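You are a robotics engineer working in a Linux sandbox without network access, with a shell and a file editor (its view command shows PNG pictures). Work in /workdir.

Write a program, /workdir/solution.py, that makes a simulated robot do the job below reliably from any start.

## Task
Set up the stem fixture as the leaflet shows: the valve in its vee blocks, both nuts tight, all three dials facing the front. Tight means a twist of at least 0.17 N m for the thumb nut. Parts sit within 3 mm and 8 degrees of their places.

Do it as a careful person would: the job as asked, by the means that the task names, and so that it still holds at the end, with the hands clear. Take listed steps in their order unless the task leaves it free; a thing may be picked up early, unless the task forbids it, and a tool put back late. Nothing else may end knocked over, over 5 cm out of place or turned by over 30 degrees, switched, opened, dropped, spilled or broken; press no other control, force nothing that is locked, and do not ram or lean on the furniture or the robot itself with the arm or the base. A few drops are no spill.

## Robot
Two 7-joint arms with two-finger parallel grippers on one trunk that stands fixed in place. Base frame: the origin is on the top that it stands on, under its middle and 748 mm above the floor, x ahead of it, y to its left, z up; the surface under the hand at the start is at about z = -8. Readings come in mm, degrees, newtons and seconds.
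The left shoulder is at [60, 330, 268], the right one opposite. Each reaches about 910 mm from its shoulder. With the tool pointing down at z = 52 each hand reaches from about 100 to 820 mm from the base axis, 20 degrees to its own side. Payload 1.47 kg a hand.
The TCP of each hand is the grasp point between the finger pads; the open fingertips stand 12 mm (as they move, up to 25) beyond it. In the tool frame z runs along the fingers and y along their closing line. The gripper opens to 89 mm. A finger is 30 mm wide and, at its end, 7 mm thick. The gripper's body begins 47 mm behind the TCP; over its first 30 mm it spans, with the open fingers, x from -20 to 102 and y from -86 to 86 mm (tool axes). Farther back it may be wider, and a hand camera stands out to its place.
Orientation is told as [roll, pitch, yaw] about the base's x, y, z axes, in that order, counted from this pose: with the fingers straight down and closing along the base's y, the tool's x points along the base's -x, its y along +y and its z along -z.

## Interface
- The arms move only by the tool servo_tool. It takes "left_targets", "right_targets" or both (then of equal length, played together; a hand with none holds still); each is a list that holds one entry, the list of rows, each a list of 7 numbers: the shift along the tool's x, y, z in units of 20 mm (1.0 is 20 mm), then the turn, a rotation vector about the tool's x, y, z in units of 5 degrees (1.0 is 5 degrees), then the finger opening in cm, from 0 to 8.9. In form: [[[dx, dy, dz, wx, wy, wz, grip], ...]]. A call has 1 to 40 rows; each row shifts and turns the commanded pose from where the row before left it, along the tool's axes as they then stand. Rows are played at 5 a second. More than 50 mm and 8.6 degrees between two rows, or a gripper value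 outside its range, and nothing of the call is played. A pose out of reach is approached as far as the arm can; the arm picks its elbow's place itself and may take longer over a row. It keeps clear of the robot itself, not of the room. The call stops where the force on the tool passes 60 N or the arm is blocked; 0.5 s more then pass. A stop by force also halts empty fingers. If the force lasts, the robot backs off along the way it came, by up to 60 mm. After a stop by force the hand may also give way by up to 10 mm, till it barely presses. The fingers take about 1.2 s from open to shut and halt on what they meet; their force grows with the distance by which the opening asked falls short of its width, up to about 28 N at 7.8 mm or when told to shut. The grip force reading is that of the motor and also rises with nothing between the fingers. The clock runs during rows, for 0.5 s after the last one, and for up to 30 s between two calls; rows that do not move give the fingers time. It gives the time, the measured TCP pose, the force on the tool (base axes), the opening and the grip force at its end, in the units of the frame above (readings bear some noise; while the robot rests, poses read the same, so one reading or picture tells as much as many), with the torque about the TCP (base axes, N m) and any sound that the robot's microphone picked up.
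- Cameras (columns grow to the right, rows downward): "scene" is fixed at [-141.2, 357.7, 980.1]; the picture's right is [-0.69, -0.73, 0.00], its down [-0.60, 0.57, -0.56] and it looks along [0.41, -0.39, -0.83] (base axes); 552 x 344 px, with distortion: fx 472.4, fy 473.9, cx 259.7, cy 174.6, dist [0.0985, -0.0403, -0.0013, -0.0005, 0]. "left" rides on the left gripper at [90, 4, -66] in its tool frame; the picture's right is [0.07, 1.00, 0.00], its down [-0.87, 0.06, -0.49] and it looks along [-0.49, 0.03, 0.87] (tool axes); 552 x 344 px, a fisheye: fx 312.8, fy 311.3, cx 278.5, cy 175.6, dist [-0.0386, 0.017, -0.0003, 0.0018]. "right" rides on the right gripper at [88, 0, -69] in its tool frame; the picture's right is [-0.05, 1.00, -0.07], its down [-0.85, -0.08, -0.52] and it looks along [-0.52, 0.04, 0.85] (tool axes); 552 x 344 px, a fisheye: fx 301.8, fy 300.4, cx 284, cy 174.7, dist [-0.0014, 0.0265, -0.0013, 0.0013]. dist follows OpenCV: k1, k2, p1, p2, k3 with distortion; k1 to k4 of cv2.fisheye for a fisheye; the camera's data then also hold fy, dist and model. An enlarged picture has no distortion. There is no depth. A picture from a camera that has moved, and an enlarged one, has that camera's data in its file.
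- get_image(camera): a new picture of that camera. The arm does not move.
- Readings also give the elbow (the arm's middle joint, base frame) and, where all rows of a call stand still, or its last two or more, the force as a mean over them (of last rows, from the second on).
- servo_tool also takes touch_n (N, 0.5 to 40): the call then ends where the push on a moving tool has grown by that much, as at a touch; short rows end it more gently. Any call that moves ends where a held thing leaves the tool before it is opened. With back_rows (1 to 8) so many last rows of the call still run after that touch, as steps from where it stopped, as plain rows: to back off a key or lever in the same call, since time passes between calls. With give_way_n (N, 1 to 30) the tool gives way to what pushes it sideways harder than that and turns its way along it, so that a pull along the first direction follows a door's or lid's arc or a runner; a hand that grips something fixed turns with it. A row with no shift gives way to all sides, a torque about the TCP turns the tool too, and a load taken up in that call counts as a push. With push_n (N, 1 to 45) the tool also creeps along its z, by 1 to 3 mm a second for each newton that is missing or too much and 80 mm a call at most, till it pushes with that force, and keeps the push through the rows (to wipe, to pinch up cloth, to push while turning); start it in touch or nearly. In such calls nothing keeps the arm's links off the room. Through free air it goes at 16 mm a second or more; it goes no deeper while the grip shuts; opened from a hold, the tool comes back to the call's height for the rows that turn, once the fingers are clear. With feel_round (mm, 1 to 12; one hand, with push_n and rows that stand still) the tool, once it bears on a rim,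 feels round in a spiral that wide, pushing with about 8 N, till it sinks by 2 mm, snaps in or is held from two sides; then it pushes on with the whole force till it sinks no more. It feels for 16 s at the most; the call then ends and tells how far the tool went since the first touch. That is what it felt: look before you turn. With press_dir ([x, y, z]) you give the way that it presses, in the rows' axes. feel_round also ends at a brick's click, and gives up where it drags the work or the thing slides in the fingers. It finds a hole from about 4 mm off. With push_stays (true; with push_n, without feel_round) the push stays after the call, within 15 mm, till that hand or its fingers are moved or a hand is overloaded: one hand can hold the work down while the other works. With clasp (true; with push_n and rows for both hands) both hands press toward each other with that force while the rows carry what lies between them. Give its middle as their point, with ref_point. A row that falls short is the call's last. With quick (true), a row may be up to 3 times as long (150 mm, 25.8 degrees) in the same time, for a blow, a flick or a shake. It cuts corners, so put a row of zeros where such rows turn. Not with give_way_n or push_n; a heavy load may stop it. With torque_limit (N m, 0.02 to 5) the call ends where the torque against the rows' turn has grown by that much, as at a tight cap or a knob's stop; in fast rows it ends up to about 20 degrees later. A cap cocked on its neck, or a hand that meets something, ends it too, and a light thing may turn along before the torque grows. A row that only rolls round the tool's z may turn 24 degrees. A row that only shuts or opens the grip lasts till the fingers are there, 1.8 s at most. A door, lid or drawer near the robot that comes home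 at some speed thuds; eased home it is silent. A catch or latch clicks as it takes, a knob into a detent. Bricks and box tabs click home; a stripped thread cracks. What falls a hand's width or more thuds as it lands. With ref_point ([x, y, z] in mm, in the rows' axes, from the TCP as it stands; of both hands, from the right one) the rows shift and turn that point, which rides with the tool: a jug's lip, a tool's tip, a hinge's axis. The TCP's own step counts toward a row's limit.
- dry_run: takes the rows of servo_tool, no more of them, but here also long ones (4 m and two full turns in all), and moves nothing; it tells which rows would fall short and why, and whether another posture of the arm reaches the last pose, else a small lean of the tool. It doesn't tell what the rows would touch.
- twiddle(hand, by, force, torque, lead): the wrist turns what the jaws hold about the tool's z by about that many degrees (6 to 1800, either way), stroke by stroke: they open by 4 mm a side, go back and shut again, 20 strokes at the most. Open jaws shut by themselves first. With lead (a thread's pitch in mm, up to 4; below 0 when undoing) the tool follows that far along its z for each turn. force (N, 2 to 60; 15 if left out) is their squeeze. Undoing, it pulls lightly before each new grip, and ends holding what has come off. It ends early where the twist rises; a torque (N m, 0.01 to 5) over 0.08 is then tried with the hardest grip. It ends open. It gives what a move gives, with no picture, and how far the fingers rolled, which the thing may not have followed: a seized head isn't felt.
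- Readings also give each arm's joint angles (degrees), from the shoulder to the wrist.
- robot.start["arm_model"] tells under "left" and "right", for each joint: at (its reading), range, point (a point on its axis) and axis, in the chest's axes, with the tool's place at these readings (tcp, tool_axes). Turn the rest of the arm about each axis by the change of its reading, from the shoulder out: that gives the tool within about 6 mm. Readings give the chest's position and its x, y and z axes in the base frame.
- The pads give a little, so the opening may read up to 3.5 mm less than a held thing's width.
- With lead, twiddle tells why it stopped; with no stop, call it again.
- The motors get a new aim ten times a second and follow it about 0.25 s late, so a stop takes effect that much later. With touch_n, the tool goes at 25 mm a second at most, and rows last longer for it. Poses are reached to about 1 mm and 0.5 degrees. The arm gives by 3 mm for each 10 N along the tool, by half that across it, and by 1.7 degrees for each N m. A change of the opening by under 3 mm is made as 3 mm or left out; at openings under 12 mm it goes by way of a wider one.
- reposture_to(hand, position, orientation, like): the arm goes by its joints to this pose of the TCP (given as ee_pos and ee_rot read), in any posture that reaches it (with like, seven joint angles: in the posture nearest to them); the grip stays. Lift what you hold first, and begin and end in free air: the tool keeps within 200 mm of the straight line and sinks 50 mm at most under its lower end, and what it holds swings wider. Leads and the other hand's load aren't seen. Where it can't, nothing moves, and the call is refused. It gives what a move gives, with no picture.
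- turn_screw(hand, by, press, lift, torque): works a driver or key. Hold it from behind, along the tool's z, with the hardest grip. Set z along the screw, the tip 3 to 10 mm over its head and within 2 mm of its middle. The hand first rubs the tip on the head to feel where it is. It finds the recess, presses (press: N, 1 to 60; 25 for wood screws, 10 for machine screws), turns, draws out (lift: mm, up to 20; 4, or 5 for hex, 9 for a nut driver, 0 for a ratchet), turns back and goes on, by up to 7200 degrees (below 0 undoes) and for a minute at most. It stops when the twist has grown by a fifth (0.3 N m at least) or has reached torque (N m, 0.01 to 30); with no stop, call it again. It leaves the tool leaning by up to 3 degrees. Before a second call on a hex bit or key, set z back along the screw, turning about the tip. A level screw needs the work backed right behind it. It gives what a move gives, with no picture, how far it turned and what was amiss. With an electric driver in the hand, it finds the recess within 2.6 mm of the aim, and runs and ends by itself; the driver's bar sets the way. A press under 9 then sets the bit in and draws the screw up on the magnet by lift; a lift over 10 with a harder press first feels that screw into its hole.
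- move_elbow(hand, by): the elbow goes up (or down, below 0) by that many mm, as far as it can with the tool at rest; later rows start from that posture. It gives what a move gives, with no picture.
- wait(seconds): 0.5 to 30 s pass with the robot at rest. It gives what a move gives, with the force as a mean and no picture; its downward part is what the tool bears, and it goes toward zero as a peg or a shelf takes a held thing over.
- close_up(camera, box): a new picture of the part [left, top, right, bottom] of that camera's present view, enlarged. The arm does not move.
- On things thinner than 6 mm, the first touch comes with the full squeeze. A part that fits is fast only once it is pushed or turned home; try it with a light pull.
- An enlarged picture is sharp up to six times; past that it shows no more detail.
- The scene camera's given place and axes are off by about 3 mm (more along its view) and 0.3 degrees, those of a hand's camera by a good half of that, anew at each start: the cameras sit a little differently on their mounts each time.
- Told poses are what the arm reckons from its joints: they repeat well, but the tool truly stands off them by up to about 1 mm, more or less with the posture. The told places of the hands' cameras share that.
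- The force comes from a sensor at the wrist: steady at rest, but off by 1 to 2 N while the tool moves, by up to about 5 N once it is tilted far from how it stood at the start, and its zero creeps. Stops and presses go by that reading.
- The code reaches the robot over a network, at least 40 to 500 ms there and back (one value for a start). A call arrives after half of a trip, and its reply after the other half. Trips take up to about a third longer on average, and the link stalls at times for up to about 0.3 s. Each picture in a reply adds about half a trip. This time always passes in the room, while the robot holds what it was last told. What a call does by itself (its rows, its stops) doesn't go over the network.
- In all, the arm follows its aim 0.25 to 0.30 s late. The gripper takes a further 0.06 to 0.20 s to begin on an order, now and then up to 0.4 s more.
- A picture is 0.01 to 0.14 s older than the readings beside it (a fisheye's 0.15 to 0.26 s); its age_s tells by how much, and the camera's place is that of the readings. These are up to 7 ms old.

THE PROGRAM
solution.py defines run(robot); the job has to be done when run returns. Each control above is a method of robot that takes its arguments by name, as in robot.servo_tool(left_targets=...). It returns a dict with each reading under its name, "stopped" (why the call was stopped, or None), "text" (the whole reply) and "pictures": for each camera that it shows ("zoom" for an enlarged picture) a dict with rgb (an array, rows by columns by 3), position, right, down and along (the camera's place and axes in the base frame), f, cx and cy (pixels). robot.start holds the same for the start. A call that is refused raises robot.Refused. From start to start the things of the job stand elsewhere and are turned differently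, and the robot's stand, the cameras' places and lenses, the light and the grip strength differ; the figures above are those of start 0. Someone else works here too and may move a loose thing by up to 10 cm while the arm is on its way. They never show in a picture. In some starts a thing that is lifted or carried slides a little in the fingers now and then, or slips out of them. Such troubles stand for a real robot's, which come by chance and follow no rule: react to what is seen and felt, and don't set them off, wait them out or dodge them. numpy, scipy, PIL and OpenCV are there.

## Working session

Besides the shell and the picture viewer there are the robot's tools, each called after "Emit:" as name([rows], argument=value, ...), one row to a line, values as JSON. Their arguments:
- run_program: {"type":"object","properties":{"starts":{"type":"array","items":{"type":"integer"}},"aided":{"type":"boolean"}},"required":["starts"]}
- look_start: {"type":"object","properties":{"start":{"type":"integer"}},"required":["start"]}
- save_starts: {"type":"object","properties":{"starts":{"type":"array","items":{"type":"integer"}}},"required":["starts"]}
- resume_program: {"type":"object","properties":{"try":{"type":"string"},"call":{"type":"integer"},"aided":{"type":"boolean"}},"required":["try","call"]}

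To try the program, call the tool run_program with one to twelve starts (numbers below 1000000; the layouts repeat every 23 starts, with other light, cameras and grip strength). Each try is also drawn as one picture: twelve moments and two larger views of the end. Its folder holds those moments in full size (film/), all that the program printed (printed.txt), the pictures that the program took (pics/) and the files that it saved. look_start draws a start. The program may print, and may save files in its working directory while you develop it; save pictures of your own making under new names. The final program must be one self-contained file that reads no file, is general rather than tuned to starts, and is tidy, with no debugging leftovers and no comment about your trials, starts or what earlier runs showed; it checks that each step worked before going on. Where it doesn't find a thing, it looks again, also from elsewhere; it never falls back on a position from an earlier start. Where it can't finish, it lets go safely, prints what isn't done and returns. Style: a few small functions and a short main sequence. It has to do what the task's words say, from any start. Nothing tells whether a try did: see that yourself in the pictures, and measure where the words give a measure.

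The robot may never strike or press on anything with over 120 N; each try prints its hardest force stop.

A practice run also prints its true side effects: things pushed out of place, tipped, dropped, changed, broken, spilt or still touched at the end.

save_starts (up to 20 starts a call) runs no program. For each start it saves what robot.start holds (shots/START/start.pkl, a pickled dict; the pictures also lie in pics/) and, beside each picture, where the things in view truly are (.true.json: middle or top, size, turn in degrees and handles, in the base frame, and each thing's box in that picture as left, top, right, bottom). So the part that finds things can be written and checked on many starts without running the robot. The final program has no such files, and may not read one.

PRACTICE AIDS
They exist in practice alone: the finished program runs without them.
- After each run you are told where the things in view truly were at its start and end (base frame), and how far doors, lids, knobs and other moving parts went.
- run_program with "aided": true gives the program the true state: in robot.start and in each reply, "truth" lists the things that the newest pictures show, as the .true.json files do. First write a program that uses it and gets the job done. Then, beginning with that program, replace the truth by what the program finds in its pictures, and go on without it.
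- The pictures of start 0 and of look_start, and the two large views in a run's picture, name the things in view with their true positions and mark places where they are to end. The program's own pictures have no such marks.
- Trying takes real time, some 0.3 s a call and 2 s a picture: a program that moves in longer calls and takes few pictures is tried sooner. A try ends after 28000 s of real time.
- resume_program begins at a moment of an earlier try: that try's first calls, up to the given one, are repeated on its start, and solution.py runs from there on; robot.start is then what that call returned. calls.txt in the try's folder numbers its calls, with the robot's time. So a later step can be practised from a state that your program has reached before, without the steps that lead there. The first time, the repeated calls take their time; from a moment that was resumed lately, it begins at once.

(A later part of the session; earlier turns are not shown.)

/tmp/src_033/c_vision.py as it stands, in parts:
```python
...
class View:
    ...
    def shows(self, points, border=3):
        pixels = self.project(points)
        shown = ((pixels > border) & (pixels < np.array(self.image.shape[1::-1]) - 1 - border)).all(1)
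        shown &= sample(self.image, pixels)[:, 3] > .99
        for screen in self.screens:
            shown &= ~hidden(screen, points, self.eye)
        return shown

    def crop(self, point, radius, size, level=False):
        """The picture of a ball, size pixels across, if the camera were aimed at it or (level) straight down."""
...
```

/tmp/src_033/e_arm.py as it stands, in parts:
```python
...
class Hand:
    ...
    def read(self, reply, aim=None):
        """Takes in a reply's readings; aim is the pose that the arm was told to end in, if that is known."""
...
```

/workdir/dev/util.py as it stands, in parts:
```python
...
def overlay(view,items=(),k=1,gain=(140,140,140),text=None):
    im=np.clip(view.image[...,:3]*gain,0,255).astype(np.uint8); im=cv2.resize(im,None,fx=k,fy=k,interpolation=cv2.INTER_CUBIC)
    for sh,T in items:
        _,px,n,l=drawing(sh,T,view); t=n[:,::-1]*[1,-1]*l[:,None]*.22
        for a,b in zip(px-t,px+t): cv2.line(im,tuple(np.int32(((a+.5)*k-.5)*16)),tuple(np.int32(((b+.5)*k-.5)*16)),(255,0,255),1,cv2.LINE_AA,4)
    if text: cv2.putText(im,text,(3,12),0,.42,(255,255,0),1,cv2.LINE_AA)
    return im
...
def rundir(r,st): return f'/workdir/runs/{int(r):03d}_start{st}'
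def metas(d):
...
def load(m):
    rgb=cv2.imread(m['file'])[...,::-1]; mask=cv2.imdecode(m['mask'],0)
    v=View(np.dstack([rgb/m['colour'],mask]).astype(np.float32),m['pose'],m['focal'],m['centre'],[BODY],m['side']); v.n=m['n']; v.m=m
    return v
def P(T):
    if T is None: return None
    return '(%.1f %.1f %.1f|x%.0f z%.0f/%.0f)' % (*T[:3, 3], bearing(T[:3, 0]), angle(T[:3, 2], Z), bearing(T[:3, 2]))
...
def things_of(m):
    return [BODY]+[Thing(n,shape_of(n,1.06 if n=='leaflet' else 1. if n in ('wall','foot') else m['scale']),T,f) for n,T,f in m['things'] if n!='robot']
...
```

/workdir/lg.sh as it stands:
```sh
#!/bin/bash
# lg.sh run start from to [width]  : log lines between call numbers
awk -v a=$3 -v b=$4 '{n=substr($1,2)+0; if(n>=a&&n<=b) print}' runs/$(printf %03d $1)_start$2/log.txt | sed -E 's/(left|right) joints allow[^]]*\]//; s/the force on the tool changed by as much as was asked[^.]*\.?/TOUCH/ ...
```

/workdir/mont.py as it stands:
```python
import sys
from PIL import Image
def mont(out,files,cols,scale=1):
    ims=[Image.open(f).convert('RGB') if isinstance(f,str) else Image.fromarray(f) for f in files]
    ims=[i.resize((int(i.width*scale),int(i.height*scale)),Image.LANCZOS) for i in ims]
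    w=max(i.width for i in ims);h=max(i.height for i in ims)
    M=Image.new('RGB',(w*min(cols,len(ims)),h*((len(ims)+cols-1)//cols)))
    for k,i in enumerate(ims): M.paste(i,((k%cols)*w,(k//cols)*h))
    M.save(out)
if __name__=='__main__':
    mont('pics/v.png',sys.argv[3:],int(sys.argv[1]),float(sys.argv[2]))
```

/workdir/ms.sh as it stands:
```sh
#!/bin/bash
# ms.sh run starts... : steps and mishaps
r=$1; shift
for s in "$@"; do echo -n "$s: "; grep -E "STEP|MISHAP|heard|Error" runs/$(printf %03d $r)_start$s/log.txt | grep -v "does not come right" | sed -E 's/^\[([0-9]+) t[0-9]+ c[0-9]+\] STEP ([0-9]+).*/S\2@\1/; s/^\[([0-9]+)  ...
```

Emit:
run_program(starts=[243,246,247,248,249,250,251,252,598,599,600,601], aided=false)

```text
start 243: the program ran to its end; ended at 1976 s after 942 calls; force stops 0; side effects: none; picture: runs/036_start243/film.png
truly, at the start (base frame, mm): vee block middle [229.0, 361.0, 9.0], turned -83.0 degrees; end stop middle [440.0, 205.0, 12.0], turned -1.0 degrees; spacer pillar middle [592.0, 421.0, 19.0], turned -82.0 degrees; vee block middle [404.0, 368.0, 9.0], turned -129.0 degrees; end stop middle [538.0, 465.0, 12.0], turned -129.0 degrees; spacer pillar middle [473.0, 283.0, 19.0], turned -36.0 degrees; gauge bridge middle [102.0, 507.0, -1.0], turned 92.0 degrees; setting valve middle [283.0, -95.0, 21.0], turned -151.0 degrees; gauge bush middle [468.0, 169.0, 3.0], turned 43.0 degrees; dial gauge middle [201.0, -108.0, 4.0], turned 71.0 degrees; gauge bush middle [187.0, 188.0, 3.0], turned 58.0 degrees; dial gauge middle [503.0, 4.0, 2.0], turned -25.0 degrees; gauge bush middle [418.0, -84.0, 10.0], turned 40.0 degrees; dial gauge middle [311.0, -217.0, 10.0], turned 105.0 degrees; thumb nut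 middle [427.0, 483.0, 0.0], turned -105.0 degrees; thumb nut middle [319.0, 552.0, 0.0], turned -120.0 degrees
truly, at the end (base frame, mm): vee block middle [310.0, 161.0, 28.0], turned 86.0 degrees; end stop middle [320.0, 284.0, 31.0], turned -49.0 degrees; spacer pillar middle [306.0, 98.0, 37.0], turned 128.0 degrees; vee block middle [317.0, 248.0, 28.0], turned 86.0 degrees; end stop middle [308.0, 136.0, 31.0], turned 122.0 degrees; spacer pillar middle [322.0, 310.0, 37.0], turned -115.0 degrees; gauge bridge middle [314.0, 205.0, 68.0], turned 85.0 degrees; setting valve middle [314.0, 209.0, 41.0], turned 86.0 degrees; gauge bush middle [318.0, 248.0, 73.0], turned 68.0 degrees; dial gauge middle [314.0, 205.0, 88.0], turned -94.0 degrees; gauge bush middle [311.0, 161.0, 73.0], turned 55.0 degrees; dial gauge middle [317.0, 248.0, 88.0], turned -94.0 degrees; gauge bush middle [315.0, 205.0, 73.0], turned 65.0 degrees; dial gauge middle [310.0, 161.0, 88.0], turned -94.0 degrees; thumb nut middle [305.0, 99.0, 81.0], turned 131.0 degrees; thumb nut middle [322.0, 310.0, 81.0], turned -177.0 degrees
cpu 189 wall 2161 pics 164 MB 283

start 246: the program ran to its end; ended at 1946 s after 887 calls; force stops 0; side effects: none; picture: runs/036_start246/film.png
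truly, at the start (base frame, mm): vee block middle [272.0, 375.0, 12.0], turned -59.0 degrees; end stop middle [372.0, 288.0, 15.0], turned -29.0 degrees; spacer pillar middle [326.0, 371.0, 22.0], turned 48.0 degrees; vee block middle [286.0, 670.0, 12.0], turned 143.0 degrees; end stop middle [370.0, 220.0, 15.0], turned 179.0 degrees; spacer pillar middle [464.0, 307.0, 22.0], turned -51.0 degrees; gauge bridge middle [394.0, 443.0, 1.0], turned -94.0 degrees; setting valve middle [247.0, -82.0, 24.0], turned -17.0 degrees; gauge bush middle [536.0, -139.0, 5.0], turned -118.0 degrees; dial gauge middle [413.0, 47.0, 19.0], turned -136.0 degrees; gauge bush middle [598.0, -89.0, 5.0], turned -121.0 degrees; dial gauge middle [477.0, 92.0, 5.0], turned -13.0 degrees; gauge bush middle [350.0, -237.0, 5.0], turned -28.0 degrees; dial gauge middle [91.0, -57.0, 5.0], turned -153.0 degrees; thumb nut middle [170.0, 582.0, 3.0], turned -114.0 degrees; thumb nut middle [275.0, 548.0, 3.0], turned -123.0 degrees
truly, at the end (base frame, mm): vee block middle [301.0, 163.0, 32.0], turned 89.0 degrees; end stop middle [304.0, 294.0, 35.0], turned -121.0 degrees; spacer pillar middle [305.0, 320.0, 42.0], turned 80.0 degrees; vee block middle [303.0, 255.0, 32.0], turned -91.0 degrees; end stop middle [301.0, 137.0, 35.0], turned 104.0 degrees; spacer pillar middle [300.0, 97.0, 42.0], turned -141.0 degrees; gauge bridge middle [302.0, 209.0, 74.0], turned 89.0 degrees; setting valve middle [302.0, 214.0, 45.0], turned 85.0 degrees; gauge bush middle [301.0, 162.0, 79.0], turned 56.0 degrees; dial gauge middle [303.0, 255.0, 95.0], turned -91.0 degrees; gauge bush middle [303.0, 255.0, 79.0], turned -72.0 degrees; dial gauge middle [302.0, 209.0, 95.0], turned -91.0 degrees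; gauge bush middle [303.0, 209.0, 79.0], turned 6.0 degrees; dial gauge middle [301.0, 162.0, 95.0], turned -91.0 degrees; thumb nut middle [304.0, 321.0, 88.0], turned -137.0 degrees; thumb nut middle [300.0, 98.0, 88.0], turned -172.0 degrees
cpu 193 wall 2085 pics 150 MB 315

start 247: the program ran to its end; ended at 1645 s after 710 calls; force stops 0; side effects: none; picture: runs/036_start247/film.png
truly, at the start (base frame, mm): vee block middle [238.0, 187.0, 11.0], turned -43.0 degrees; end stop middle [155.0, 435.0, 14.0], turned -36.0 degrees; spacer pillar middle [166.0, 125.0, 20.0], turned 48.0 degrees; vee block middle [330.0, 213.0, 11.0], turned -92.0 degrees; end stop middle [195.0, -64.0, 14.0], turned -85.0 degrees; spacer pillar middle [153.0, 45.0, 20.0], turned -1.0 degrees; gauge bridge middle [437.0, 273.0, 0.0], turned -82.0 degrees; setting valve middle [330.0, -214.0, 23.0], turned -112.0 degrees; gauge bush middle [370.0, -200.0, 12.0], turned 97.0 degrees; dial gauge middle [176.0, -132.0, 4.0], turned -35.0 degrees; gauge bush middle [480.0, -52.0, 4.0], turned 45.0 degrees; dial gauge middle [366.0, -330.0, 5.0], turned -59.0 degrees; gauge bush middle [443.0, -396.0, 4.0], turned -16.0 degrees; dial gauge middle [211.0, -75.0, 4.0], turned 130.0 degrees; thumb nut middle [269.0, 437.0, 2.0], turned -78.0 degrees; thumb nut middle [411.0, 459.0, 2.0], turned -59.0 degrees
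truly, at the end (base frame, mm): vee block middle [317.0, 5.0, 30.0], turned -86.0 degrees; end stop middle [319.0, -19.0, 32.0], turned -158.0 degrees; spacer pillar middle [322.0, -58.0, 39.0], turned 51.0 degrees; vee block middle [310.0, 92.0, 30.0], turned -86.0 degrees; end stop middle [308.0, 128.0, 33.0], turned -110.0 degrees; spacer pillar middle [306.0, 154.0, 39.0], turned -56.0 degrees; gauge bridge middle [314.0, 49.0, 70.0], turned -86.0 degrees; setting valve middle [313.0, 53.0, 42.0], turned -63.0 degrees; gauge bush middle [311.0, 92.0, 74.0], turned 87.0 degrees; dial gauge middle [311.0, 92.0, 89.0], turned -86.0 degrees; gauge bush middle [315.0, 49.0, 74.0], turned 46.0 degrees; dial gauge middle [314.0, 49.0, 89.0], turned -85.0 degrees; gauge bush middle [318.0, 6.0, 74.0], turned 79.0 degrees; dial gauge middle [317.0, 6.0, 89.0], turned -86.0 degrees; thumb nut middle [322.0, -57.0, 82.0], turned 87.0 degrees; thumb nut middle [306.0, 154.0, 82.0], turned 139.0 degrees
cpu 107 wall 1760 pics 112 MB 279

start 248: the program ran to its end; ended at 1518 s after 757 calls; force stops 0; side effects: none; picture: runs/036_start248/film.png
truly, at the start (base frame, mm): vee block middle [140.0, -36.0, 11.0], turned 168.0 degrees; end stop middle [247.0, -159.0, 14.0], turned -85.0 degrees; spacer pillar middle [474.0, -105.0, 20.0], turned -141.0 degrees; vee block middle [263.0, -2.0, 11.0], turned -115.0 degrees; end stop middle [330.0, 278.0, 14.0], turned -47.0 degrees; spacer pillar middle [162.0, -87.0, 20.0], turned 92.0 degrees; gauge bridge middle [449.0, 44.0, 1.0], turned 90.0 degrees; setting valve middle [264.0, -475.0, 23.0], turned -114.0 degrees; gauge bush middle [345.0, -544.0, 12.0], turned 42.0 degrees; dial gauge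 middle [447.0, -282.0, 9.0], turned -56.0 degrees; gauge bush middle [291.0, -518.0, 12.0], turned 27.0 degrees; dial gauge middle [189.0, -417.0, 4.0], turned -99.0 degrees; gauge bush middle [390.0, -635.0, 5.0], turned -132.0 degrees; dial gauge middle [340.0, -375.0, 8.0], turned -169.0 degrees; thumb nut middle [318.0, 135.0, 2.0], turned -112.0 degrees; thumb nut middle [221.0, 243.0, 2.0], turned -82.0 degrees
truly, at the end (base frame, mm): vee block middle [308.0, -122.0, 30.0], turned 89.0 degrees; end stop middle [307.0, -232.0, 33.0], turned 4.0 degrees; spacer pillar middle [307.0, -268.0, 39.0], turned -115.0 degrees; vee block middle [308.0, -207.0, 30.0], turned -91.0 degrees; end stop middle [310.0, -86.0, 33.0], turned -108.0 degrees; spacer pillar middle [310.0, -60.0, 39.0], turned 16.0 degrees; gauge bridge middle [308.0, -164.0, 69.0], turned 89.0 degrees; setting valve middle [308.0, -160.0, 42.0], turned -91.0 degrees; gauge bush middle [308.0, -207.0, 74.0], turned 72.0 degrees; dial gauge middle [309.0, -164.0, 88.0], turned -91.0 degrees; gauge bush middle [309.0, -121.0, 74.0], turned 60.0 degrees; dial gauge middle [308.0, -207.0, 88.0], turned -91.0 degrees; gauge bush middle [309.0, -164.0, 74.0], turned -40.0 degrees; dial gauge middle [309.0, -121.0, 88.0], turned -91.0 degrees; thumb nut middle [310.0, -60.0, 82.0], turned 78.0 degrees; thumb nut middle [307.0, -268.0, 82.0], turned -159.0 degrees
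cpu 130 wall 1650 pics 122 MB 195

start 249: the program ran to its end; ended at 1750 s after 935 calls; force stops 0; side effects: none; picture: runs/036_start249/film.png
truly, at the start (base frame, mm): vee block middle [269.0, 354.0, 15.0], turned -98.0 degrees; end stop middle [410.0, 457.0, 18.0], turned -147.0 degrees; spacer pillar middle [254.0, 265.0, 25.0], turned 51.0 degrees; vee block middle [474.0, 306.0, 15.0], turned -104.0 degrees; end stop middle [407.0, 382.0, 18.0], turned 90.0 degrees; spacer pillar middle [690.0, 506.0, 25.0], turned 35.0 degrees; gauge bridge middle [449.0, 131.0, 5.0], turned -148.0 degrees; setting valve middle [83.0, -68.0, 28.0], turned -157.0 degrees; gauge bush middle [333.0, -79.0, 8.0], turned 161.0 degrees; dial gauge middle [309.0, -48.0, 22.0], turned 16.0 degrees; gauge bush middle [362.0, 10.0, 8.0], turned -52.0 degrees; dial gauge middle [161.0, 55.0, 8.0], turned -117.0 degrees; gauge bush middle [309.0, -254.0, 8.0], turned 174.0 degrees; dial gauge middle [79.0, 109.0, 8.0], turned -150.0 degrees; thumb nut middle [548.0, 316.0, 6.0], turned -162.0 degrees; thumb nut middle [643.0, 396.0, 6.0], turned -168.0 degrees
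truly, at the end (base frame, mm): vee block middle [272.0, 118.0, 35.0], turned -130.0 degrees; end stop middle [255.0, 97.0, 38.0], turned 83.0 degrees; spacer pillar middle [230.0, 68.0, 44.0], turned -79.0 degrees; vee block middle [330.0, 187.0, 35.0], turned 50.0 degrees; end stop middle [354.0, 216.0, 38.0], turned 109.0 degrees; spacer pillar middle [372.0, 236.0, 44.0], turned -81.0 degrees; gauge bridge middle [300.0, 152.0, 77.0], turned -130.0 degrees; setting valve middle [304.0, 156.0, 48.0], turned -40.0 degrees; gauge bush middle [272.0, 117.0, 82.0], turned 132.0 degrees; dial gauge middle [329.0, 187.0, 97.0], turned -130.0 degrees; gauge bush middle [301.0, 151.0, 82.0], turned -36.0 degrees; dial gauge middle [272.0, 118.0, 97.0], turned -130.0 degrees; gauge bush middle [330.0, 186.0, 82.0], turned -115.0 degrees; dial gauge middle [301.0, 152.0, 97.0], turned -130.0 degrees; thumb nut middle [372.0, 236.0, 90.0], turned 101.0 degrees; thumb nut middle [230.0, 68.0, 90.0], turned 47.0 degrees
cpu 144 wall 1888 pics 125 MB 287

start 250: the program ran to its end; ended at 1643 s after 712 calls; force stops 0; side effects: none; picture: runs/036_start250/film.png
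truly, at the start (base frame, mm): vee block middle [283.0, 373.0, 6.0], turned -95.0 degrees; end stop middle [164.0, 316.0, 9.0], turned 108.0 degrees; spacer pillar middle [366.0, 353.0, 16.0], turned -31.0 degrees; vee block middle [474.0, 360.0, 6.0], turned -85.0 degrees; end stop middle [275.0, 410.0, 9.0], turned 119.0 degrees; spacer pillar middle [119.0, 450.0, 16.0], turned -45.0 degrees; gauge bridge middle [517.0, 553.0, -4.0], turned 91.0 degrees; setting valve middle [183.0, -118.0, 18.0], turned -12.0 degrees; gauge bush middle [396.0, 186.0, 0.0], turned -153.0 degrees; dial gauge middle [476.0, -224.0, -1.0], turned -114.0 degrees; gauge bush middle [542.0, 197.0, 0.0], turned 91.0 degrees; dial gauge middle [238.0, 163.0, -1.0], turned -96.0 degrees; gauge bush middle [402.0, 137.0, 0.0], turned 90.0 degrees; dial gauge middle [258.0, 16.0, 4.0], turned 107.0 degrees; thumb nut middle [451.0, 481.0, -3.0], turned -57.0 degrees; thumb nut middle [411.0, 538.0, -3.0], turned -89.0 degrees
truly, at the end (base frame, mm): vee block middle [332.0, 161.0, 26.0], turned 88.0 degrees; end stop middle [331.0, 136.0, 28.0], turned 3.0 degrees; spacer pillar middle [336.0, 313.0, 35.0], turned -63.0 degrees; vee block middle [334.0, 249.0, 26.0], turned -92.0 degrees; end stop middle [335.0, 286.0, 28.0], turned 29.0 degrees; spacer pillar middle [330.0, 98.0, 35.0], turned 150.0 degrees; gauge bridge middle [333.0, 206.0, 66.0], turned -92.0 degrees; setting valve middle [333.0, 212.0, 38.0], turned 10.0 degrees; gauge bush middle [332.0, 161.0, 71.0], turned 168.0 degrees; dial gauge middle [334.0, 249.0, 86.0], turned -91.0 degrees; gauge bush middle [335.0, 249.0, 71.0], turned 173.0 degrees; dial gauge middle [332.0, 162.0, 86.0], turned -91.0 degrees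; gauge bush middle [333.0, 205.0, 71.0], turned 43.0 degrees; dial gauge middle [333.0, 205.0, 86.0], turned -92.0 degrees; thumb nut middle [330.0, 98.0, 79.0], turned 27.0 degrees; thumb nut middle [335.0, 312.0, 79.0], turned 21.0 degrees
cpu 110 wall 1739 pics 111 MB 339

start 251: the program ran to its end; ended at 1526 s after 774 calls; force stops 0; side effects: none; picture: runs/036_start251/film.png
truly, at the start (base frame, mm): vee block middle [266.0, 134.0, 11.0], turned -141.0 degrees; end stop middle [409.0, 69.0, 14.0], turned 42.0 degrees; spacer pillar middle [364.0, 182.0, 21.0], turned 101.0 degrees; vee block middle [452.0, -31.0, 11.0], turned -148.0 degrees; end stop middle [190.0, -80.0, 14.0], turned -53.0 degrees; spacer pillar middle [316.0, 64.0, 21.0], turned 169.0 degrees; gauge bridge middle [615.0, 149.0, 1.0], turned 127.0 degrees; setting valve middle [250.0, -444.0, 23.0], turned -26.0 degrees; gauge bush middle [421.0, -155.0, 5.0], turned -140.0 degrees; dial gauge middle [235.0, -37.0, 4.0], turned 144.0 degrees; gauge bush middle [224.0, -170.0, 5.0], turned -44.0 degrees; dial gauge middle [308.0, -409.0, 13.0], turned 141.0 degrees; gauge bush middle [308.0, -249.0, 5.0], turned -7.0 degrees; dial gauge middle [419.0, -650.0, 4.0], turned -79.0 degrees; thumb nut middle [413.0, 210.0, 2.0], turned -60.0 degrees; thumb nut middle [410.0, 311.0, 2.0], turned 68.0 degrees
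truly, at the end (base frame, mm): vee block middle [327.0, -60.0, 31.0], turned 87.0 degrees; end stop middle [322.0, -173.0, 33.0], turned 85.0 degrees; spacer pillar middle [320.0, -211.0, 40.0], turned 143.0 degrees; vee block middle [322.0, -148.0, 31.0], turned -93.0 degrees; end stop middle [329.0, -23.0, 34.0], turned -38.0 degrees; spacer pillar middle [331.0, 4.0, 40.0], turned -179.0 degrees; gauge bridge middle [326.0, -103.0, 71.0], turned 87.0 degrees; setting valve middle [325.0, -99.0, 43.0], turned -3.0 degrees; gauge bush middle [326.0, -103.0, 76.0], turned -142.0 degrees; dial gauge middle [323.0, -147.0, 91.0], turned -93.0 degrees; gauge bush middle [328.0, -59.0, 76.0], turned 35.0 degrees; dial gauge middle [328.0, -59.0, 91.0], turned -93.0 degrees; gauge bush middle [324.0, -147.0, 76.0], turned 60.0 degrees; dial gauge middle [326.0, -103.0, 91.0], turned -92.0 degrees; thumb nut middle [320.0, -211.0, 84.0], turned 27.0 degrees; thumb nut middle [330.0, 4.0, 84.0], turned 154.0 degrees
cpu 117 wall 1649 pics 121 MB 286

start 252: the program ran to its end; ended at 1653 s after 744 calls; force stops 0; side effects: none; picture: runs/036_start252/film.png
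truly, at the start (base frame, mm): vee block middle [367.0, 111.0, 9.0], turned 90.0 degrees; end stop middle [392.0, -67.0, 12.0], turned -92.0 degrees; spacer pillar middle [65.0, -41.0, 18.0], turned -18.0 degrees; vee block middle [263.0, 16.0, 9.0], turned -129.0 degrees; end stop middle [198.0, 200.0, 12.0], turned 72.0 degrees; spacer pillar middle [395.0, -227.0, 18.0], turned 48.0 degrees; gauge bridge middle [424.0, 88.0, -1.0], turned -84.0 degrees; setting valve middle [312.0, -441.0, 21.0], turned -109.0 degrees; gauge bush middle [347.0, -464.0, 10.0], turned 151.0 degrees; dial gauge middle [471.0, -216.0, 2.0], turned 73.0 degrees; gauge bush middle [440.0, -595.0, 3.0], turned 105.0 degrees; dial gauge middle [401.0, -532.0, 10.0], turned -120.0 degrees; gauge bush middle [344.0, -409.0, 10.0], turned 94.0 degrees; dial gauge middle [209.0, -486.0, 2.0], turned 176.0 degrees; thumb nut middle [160.0, 234.0, 0.0], turned -62.0 degrees; thumb nut middle [327.0, 267.0, 0.0], turned 69.0 degrees
truly, at the end (base frame, mm): vee block middle [315.0, -128.0, 28.0], turned 92.0 degrees; end stop middle [314.0, -92.0, 31.0], turned -29.0 degrees; spacer pillar middle [322.0, -277.0, 37.0], turned -59.0 degrees; vee block middle [319.0, -215.0, 28.0], turned -88.0 degrees; end stop middle [320.0, -240.0, 31.0], turned 27.0 degrees; spacer pillar middle [313.0, -67.0, 37.0], turned -161.0 degrees; gauge bridge middle [317.0, -171.0, 67.0], turned -88.0 degrees; setting valve middle [317.0, -166.0, 40.0], turned -34.0 degrees; gauge bush middle [319.0, -214.0, 72.0], turned -160.0 degrees; dial gauge middle [315.0, -128.0, 87.0], turned -87.0 degrees; gauge bush middle [316.0, -128.0, 72.0], turned -139.0 degrees; dial gauge middle [316.0, -171.0, 87.0],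 turned -88.0 degrees; gauge bush middle [317.0, -171.0, 72.0], turned 130.0 degrees; dial gauge middle [319.0, -214.0, 87.0], turned -87.0 degrees; thumb nut middle [322.0, -276.0, 80.0], turned -56.0 degrees; thumb nut middle [312.0, -67.0, 80.0], turned -59.0 degrees
cpu 116 wall 1716 pics 125 MB 195

start 598: the program ran to its end; ended at 1544 s after 646 calls; force stops 0; side effects: none; picture: runs/036_start598/film.png
truly, at the start (base frame, mm): vee block middle [266.0, 415.0, 8.0], turned -97.0 degrees; end stop middle [509.0, 274.0, 11.0], turned -79.0 degrees; spacer pillar middle [273.0, 158.0, 17.0], turned -9.0 degrees; vee block middle [318.0, 98.0, 8.0], turned -71.0 degrees; end stop middle [242.0, 42.0, 11.0], turned 67.0 degrees; spacer pillar middle [189.0, 171.0, 17.0], turned 163.0 degrees; gauge bridge middle [443.0, 99.0, -2.0], turned -74.0 degrees; setting valve middle [291.0, -403.0, 20.0], turned -90.0 degrees; gauge bush middle [484.0, -202.0, 1.0], turned -180.0 degrees; dial gauge middle [422.0, -155.0, 6.0], turned -91.0 degrees; gauge bush middle [306.0, -226.0, 1.0], turned -104.0 degrees; dial gauge middle [209.0, -86.0, 1.0], turned -103.0 degrees; gauge bush middle [251.0, -157.0, 1.0], turned -40.0 degrees; dial gauge middle [421.0, -550.0, 1.0], turned -165.0 degrees; thumb nut middle [223.0, 340.0, -1.0], turned -143.0 degrees; thumb nut middle [284.0, 237.0, -1.0], turned 113.0 degrees
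truly, at the end (base frame, mm): vee block middle [320.0, -99.0, 27.0], turned 92.0 degrees; end stop middle [316.0, 23.0, 30.0], turned -166.0 degrees; spacer pillar middle [316.0, 49.0, 36.0], turned -82.0 degrees; vee block middle [317.0, -13.0, 27.0], turned -88.0 degrees; end stop middle [321.0, -123.0, 30.0], turned 88.0 degrees; spacer pillar middle [323.0, -161.0, 36.0], turned 150.0 degrees; gauge bridge middle [319.0, -56.0, 66.0], turned -88.0 degrees; setting valve middle [318.0, -49.0, 39.0], turned -128.0 degrees; gauge bush middle [318.0, -13.0, 71.0], turned -118.0 degrees; dial gauge middle [319.0, -56.0, 85.0], turned -89.0 degrees; gauge bush middle [319.0, -56.0, 71.0], turned -86.0 degrees; dial gauge middle [321.0, -99.0, 86.0], turned -88.0 degrees; gauge bush middle [321.0, -99.0, 71.0], turned -143.0 degrees; dial gauge middle [318.0, -12.0, 85.0], turned -88.0 degrees; thumb nut middle [322.0, -161.0, 79.0], turned 147.0 degrees; thumb nut middle [315.0, 49.0, 79.0], turned 46.0 degrees
cpu 108 wall 1595 pics 104 MB 284

start 599: the program ran to its end; ended at 1921 s after 981 calls; force stops 0; side effects: none; picture: runs/036_start599/film.png
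truly, at the start (base frame, mm): vee block middle [222.0, 224.0, 6.0], turned -99.0 degrees; end stop middle [375.0, 105.0, 9.0], turned -50.0 degrees; spacer pillar middle [361.0, 34.0, 15.0], turned 14.0 degrees; vee block middle [371.0, 187.0, 6.0], turned -112.0 degrees; end stop middle [410.0, 26.0, 9.0], turned -155.0 degrees; spacer pillar middle [224.0, 74.0, 15.0], turned 131.0 degrees; gauge bridge middle [574.0, 410.0, -4.0], turned 48.0 degrees; setting valve middle [270.0, -281.0, 18.0], turned 178.0 degrees; gauge bush middle [385.0, -65.0, -1.0], turned 138.0 degrees; dial gauge middle [394.0, 15.0, 4.0], turned 94.0 degrees; dial gauge middle [506.0, -271.0, -1.0], turned 160.0 degrees; gauge bush middle [453.0, -104.0, -1.0], turned 78.0 degrees; dial gauge middle [223.0, -139.0, -1.0], turned -60.0 degrees; thumb nut middle [242.0, 399.0, -3.0], turned -122.0 degrees; thumb nut middle [290.0, 335.0, -3.0], turned -57.0 degrees; leaflet middle [628.0, -5.0, 133.0], turned -96.0 degrees
truly, at the end (base frame, mm): vee block middle [289.0, -26.0, 25.0], turned 85.0 degrees; end stop middle [299.0, 95.0, 28.0], turned -114.0 degrees; spacer pillar middle [283.0, -88.0, 34.0], turned -42.0 degrees; vee block middle [296.0, 60.0, 25.0], turned -95.0 degrees; end stop middle [287.0, -51.0, 28.0], turned 80.0 degrees; spacer pillar middle [301.0, 121.0, 34.0], turned 96.0 degrees; gauge bridge middle [292.0, 16.0, 64.0], turned -95.0 degrees; setting valve middle [293.0, 21.0, 37.0], turned -5.0 degrees; gauge bush middle [292.0, 16.0, 69.0], turned 160.0 degrees; dial gauge middle [292.0, 16.0, 83.0], turned -95.0 degrees; gauge bush middle [288.0, -27.0, 69.0], turned -56.0 degrees; dial gauge middle [288.0, -27.0, 83.0], turned -95.0 degrees; gauge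 bush middle [296.0, 59.0, 70.0], turned 103.0 degrees; dial gauge middle [295.0, 60.0, 84.0], turned -96.0 degrees; thumb nut middle [301.0, 121.0, 77.0], turned 44.0 degrees; thumb nut middle [283.0, -88.0, 77.0], turned 151.0 degrees
cpu 177 wall 2255 pics 153 MB 285

start 600: the program ran to its end; ended at 4201 s after 2332 calls; force stops 0; side effects: none; picture: runs/036_start600/film.png
truly, at the start (base frame, mm): vee block middle [265.0, 102.0, 15.0], turned -81.0 degrees; end stop middle [443.0, -40.0, 17.0], turned 149.0 degrees; spacer pillar middle [353.0, 191.0, 24.0], turned -114.0 degrees; vee block middle [390.0, -44.0, 15.0], turned -34.0 degrees; end stop middle [162.0, 152.0, 17.0], turned 76.0 degrees; spacer pillar middle [133.0, 95.0, 24.0], turned -84.0 degrees; gauge bridge middle [483.0, 351.0, 4.0], turned 124.0 degrees; setting valve middle [233.0, -425.0, 27.0], turned -109.0 degrees; gauge bush middle [473.0, 13.0, 8.0], turned 29.0 degrees; dial gauge middle [401.0, -115.0, 12.0], turned 134.0 degrees; gauge bush middle [466.0, -435.0, 8.0], turned -171.0 degrees; dial gauge middle [485.0, -235.0, 7.0], turned -94.0 degrees; gauge bush middle [339.0, -323.0, 16.0], turned -98.0 degrees; dial gauge middle [395.0, -256.0, 7.0], turned -86.0 degrees; thumb nut middle [234.0, 194.0, 5.0], turned -94.0 degrees; thumb nut middle [454.0, 140.0, 5.0], turned 59.0 degrees
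truly, at the end (base frame, mm): vee block middle [313.0, -61.0, 34.0], turned -91.0 degrees; end stop middle [451.0, -11.0, 8.0], turned 125.0 degrees; spacer pillar middle [353.0, 191.0, 24.0], turned -114.0 degrees; vee block middle [312.0, -152.0, 34.0], turned -91.0 degrees; end stop middle [313.0, -24.0, 37.0], turned 47.0 degrees; spacer pillar middle [133.0, 95.0, 24.0], turned -84.0 degrees; gauge bridge middle [483.0, 351.0, 4.0], turned 124.0 degrees; setting valve middle [233.0, -425.0, 27.0], turned -109.0 degrees; gauge bush middle [473.0, 13.0, 8.0], turned 29.0 degrees; dial gauge middle [400.0, -112.0, 12.0], turned -165.0 degrees; gauge bush middle [466.0, -435.0, 8.0], turned -171.0 degrees; dial gauge middle [485.0, -235.0, 7.0], turned -94.0 degrees; gauge bush middle [339.0, -323.0, 16.0], turned -98.0 degrees; dial gauge middle [395.0, -256.0, 7.0], turned -86.0 degrees; thumb nut middle [234.0, 194.0, 5.0], turned -94.0 degrees; thumb nut middle [454.0, 140.0, 5.0], turned 59.0 degrees
CUT time
cpu 798 wall 3916 pics 777 MB 217

start 601: the program ran to its end; ended at 1549 s after 760 calls; force stops 0; side effects: none; picture: runs/036_start601/film.png
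truly, at the start (base frame, mm): vee block middle [179.0, 154.0, 15.0], turned -107.0 degrees; end stop middle [194.0, 266.0, 18.0], turned -97.0 degrees; spacer pillar middle [287.0, 404.0, 24.0], turned 50.0 degrees; vee block middle [471.0, 165.0, 15.0], turned -71.0 degrees; end stop middle [454.0, 234.0, 18.0], turned 8.0 degrees; spacer pillar middle [109.0, 55.0, 24.0], turned -9.0 degrees; gauge bridge middle [494.0, 320.0, 5.0], turned -178.0 degrees; setting valve middle [289.0, -276.0, 27.0], turned -79.0 degrees; gauge bush middle [404.0, -270.0, 16.0], turned 96.0 degrees; dial gauge middle [261.0, -125.0, 8.0], turned 127.0 degrees; gauge bush middle [513.0, -285.0, 8.0], turned -6.0 degrees; dial gauge middle [435.0, -99.0, 8.0], turned 11.0 degrees; gauge bush middle [280.0, -444.0, 8.0], turned 86.0 degrees; dial gauge middle [229.0, -260.0, 8.0], turned 159.0 degrees; thumb nut middle [220.0, 298.0, 6.0], turned -81.0 degrees; thumb nut middle [358.0, 426.0, 6.0], turned 152.0 degrees
truly, at the end (base frame, mm): vee block middle [312.0, -12.0, 34.0], turned -92.0 degrees; end stop middle [311.0, -37.0, 37.0], turned -165.0 degrees; spacer pillar middle [310.0, -75.0, 43.0], turned -87.0 degrees; vee block middle [315.0, 74.0, 34.0], turned -92.0 degrees; end stop middle [316.0, 110.0, 37.0], turned -53.0 degrees; spacer pillar middle [316.0, 135.0, 43.0], turned 34.0 degrees; gauge bridge middle [313.0, 31.0, 73.0], turned 88.0 degrees; setting valve middle [314.0, 37.0, 46.0], turned -144.0 degrees; gauge bush middle [312.0, -13.0, 78.0], turned 164.0 degrees; dial gauge middle [314.0, 74.0, 93.0], turned -92.0 degrees; gauge bush middle [314.0, 31.0, 78.0], turned 57.0 degrees; dial gauge middle [313.0, 30.0, 93.0], turned -92.0 degrees;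 gauge bush middle [314.0, 74.0, 78.0], turned 173.0 degrees; dial gauge middle [312.0, -12.0, 93.0], turned -92.0 degrees; thumb nut middle [310.0, -74.0, 86.0], turned -153.0 degrees; thumb nut middle [317.0, 135.0, 86.0], turned 81.0 degrees
cpu 162 wall 1793 pics 154 MB 205
```

```bash
cd /workdir && ./ms.sh 36 243 246 247 248 249 250 251 252 598 599 601 | sed -E 's/S[0-9]+@[0-9]+ ?//g' | cut -c1-420; ./ms.sh 36 600 | cut -c1-900
```

```text
243: [361 bridge does not go home] [451 stopped in row 11 (left hand): the held thing le] [525 fingers did not get hold of the bush] [562 bush is not where it was] [663 dial does not find its bush] 
246: [155 vee block has slipped out] [457 fingers did not get hold of the bush] [471 bush is not where it was] [496 stopped in row 7 (left hand): the held thing lef] [608 dial has moved] [630 fingers did not get hold of the dial] 
247: 
248: [426 fingers did not get hold of the bush] [491 bush is not where it was] 
249: 
250: [216 fingers did not get hold of the end stop] 
251: [230 stopped in row 3 (right hand): the held thing le] [676 dial does not find its bush] 
252: 
598: 
599: [166 fingers did not get hold of the vee block] [357 fingers did not get hold of the nut] [408 nut is not where it was] [512 bush does not sit at its place] [685 dial does not go home] [873 dial does not go home] 
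601: [242 vee block is not where it was] 
600: S0@129 S1@157 [171 stopped in row 9 (right hand): the held thing le] S2@314 [328 stopped in row 6 (left hand): the held thing lef] S3@545 [756 no end stop is to be found] [959 no end stop is to be found] [1171 no end stop is to be found] [1375 no end stop is to be found] [1579 no end stop is to be found] [1793 no end stop is to be found] [1981 no end stop is to be found] [2166 no end stop is to be found] 
```

```bash
cd /workdir && ./lg.sh 36 600 314 335 230 | grep -vE 'refine|plan_move| err |track|find_small|free_spot' | head -50; ./lg.sh 36 600 329 760 200 | grep -E 'note_small' | grep -E '\[4[3-7][0-9][.0-9]* -?[0-3]?[0-9][.0-9]* ' | head -20
```

```text
[314] pic 65 left [311.8 -151.4 34.4] 53 f 828
[314] check_seat [vee block(311.8 -151.4 34.4|x-91 z0/-38)] -> None
[314] STEP 2 end stop -78.9
[315] . l 1 [311.6 -147.6 104.5] [0 15 90] F [0.4 0. 0.5] w 28.8 
[319] . l 10 [444.3 -39.3 87.6] [0 0 136] F [0.6 0.2 0.6] w 88.0 
[321] pic 66 left [443.4 -39. 17.4] 47 f 898
[321] confirm [end stop(443.2 -38.9 17.5|x0 z0/-81) [v66]] -> None
[322] . l 1 [443.7 -39.6 87.3] [0 0 136] F [0.7 -0.1 0.5] w 28.3 
[323] . l 1 [442.6 -38.7 82.1] [0 0 136] F [0.4 0. 0.3] w 28.3 
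[324] . l 12 {'touch_n': 4} [443. -39. 37.6] [0 0 136] F [0.3 0.1 0.5] w 28.3 
[325] . l 1 [443. -38.9 37.5] [0 0 136] F [0.4 0.2 0.5] w 19.6 
[326] . l 3 [442.9 -39.4 57.7] [0 0 136] F [0.5 0.1 -0.4] w 19.6 
[328] . l 9 [356.2 -32.3 122.1] [0 0 116] F [0.4 0.3 0.3] w 0.0 @6 the held thing left the tool; the commanded pose is now the measured one
[328] MISHAP @6 the held thing left the tool; the commanded pose is now the measured one
[329] . l 1 [356.2 -32.1 121.9] [0 0 116] F [0.5 0. 0.4] w 0.0 
[331] . l 11 [320.9 15.1 356.2] [0 20 120] F [0.5 0.2 0.7] w 88.3 
[332] . l move_elbow {'by': 300} [321.2 15.6 355.8] [0 20 120] F [0.5 0.1 0.5] w 88.3 left hand out of reach, approached as far as the arm can: row 1
[334] pic 67 left [356.4 -32.2 17.8] 240 f 430
[335] pic 68 left [436.6 -21.1 15.9] 72 f 1450
[335] small nut False [0.55 (447.0 -15.9 16.7|x-57 z94/125)]
[335] small end stop False [0.43 (451.4 -10.3 9.1|x22 z93/-145)]
[335] note_small [v68 [436.6 -21.1 15.9] 0.50] -> 0.43 cpu 1.4
[335] note_small [v68 [436.6 -21.1 15.9] 0.50] -> 0.43 cpu 1.4
[336] note_small [v69 [458.1 -7.8 15.9] 0.50] -> 0.43 cpu 1.7
[343] note_small [v73 [436.6 -21.1 15.9] 0.42] -> 0.44 cpu 1.3
[347] note_small [v74 [458.1 -7.8 15.9] 0.42] -> 0.29 cpu 1.5
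[407] note_small [v93 [439.6 -97.1 15.9] 0.50] -> 0.07 cpu 1.7
[408] note_small [v94 [472.7 -10.8 15.9] 0.50] -> 0.25 cpu 1.8
[425] note_small [v101 [471.1 -5.7 15.9] 0.50] -> 0.24 cpu 2.1
[426] note_small [v102 [434.4 -90.9 15.9] 0.50] -> 0.08 cpu 1.5
[555] note_small [v139 [471. -8.6 15.9] 0.50] -> 0.09 cpu 1.8
[609] note_small [v158 [430. -15.2 15.9] 0.50] -> 0.33 cpu 1.8
[613] note_small [v159 [430. -15.2 15.9] 0.42] -> 0.27 cpu 1.5
[645] note_small [v169 [432.5 -97. 15.9] 0.50] -> 0.12 cpu 1.5
[670] note_small [v175 [471.7 -4.5 15.9] 0.50] -> 0.26 cpu 1.8
[671] note_small [v176 [442.4 -83.9 15.9] 0.50] -> 0.09 cpu 1.4
```

```bash
cd /workdir && cat > /tmp/t600.py <<'E'
exec(open('/workdir/dev/util.py').read())
ms=metas(rundir(36,600)); p=np.array([451,-11,8.]); ims=[]
for m in ms:
    if 328<m['call']<1400:
        v=load(m)
        if v.shows(p[None],20)[0] and v.focal/norm(v.eye-p)>(1.0 if len(ims)<3 else 2.5):
            th=[(t.shape,t.pose) for t in things_of(m) if norm(t.middle-p)<70 or t.name=='leaflet']
            ims.append(overlay(v.crop(p,60,300),th,gain=(110,130,115),text=f"{m['n']} c{m['call']}"))
            print(m['n'],[(t.name,P(t.pose)) for t in things_of(m) if norm(t.middle-p)<50])
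            if len(ims)==8: break
mont('pics/v.png',ims,4,1)
E
python3 /tmp/t600.py
```

```text
68 [('bush', '(472.9 13.4 7.8|x0 z0/-157)')]
69 [('bush', '(472.9 13.4 7.8|x0 z0/-157)')]
71 [('bush', '(472.9 13.4 7.8|x0 z0/-157)')]
73 [('bush', '(472.9 13.4 7.8|x0 z0/-157)')]
74 [('bush', '(472.9 13.4 7.8|x0 z0/-157)'), ('nut', '(447.3 -16.3 10.7|x-45 z88/-56)')]
93 [('bush', '(472.9 13.4 7.8|x0 z0/-157)'), ('nut', '(447.3 -16.3 10.7|x-45 z88/-56)')]
101 [('bush', '(472.9 13.4 7.8|x0 z0/-157)'), ('nut', '(447.3 -16.3 10.7|x-45 z88/-56)')]
136 [('bush', '(472.9 13.4 7.8|x0 z0/-157)'), ('nut', '(447.3 -16.3 10.7|x-45 z88/-56)')]
```

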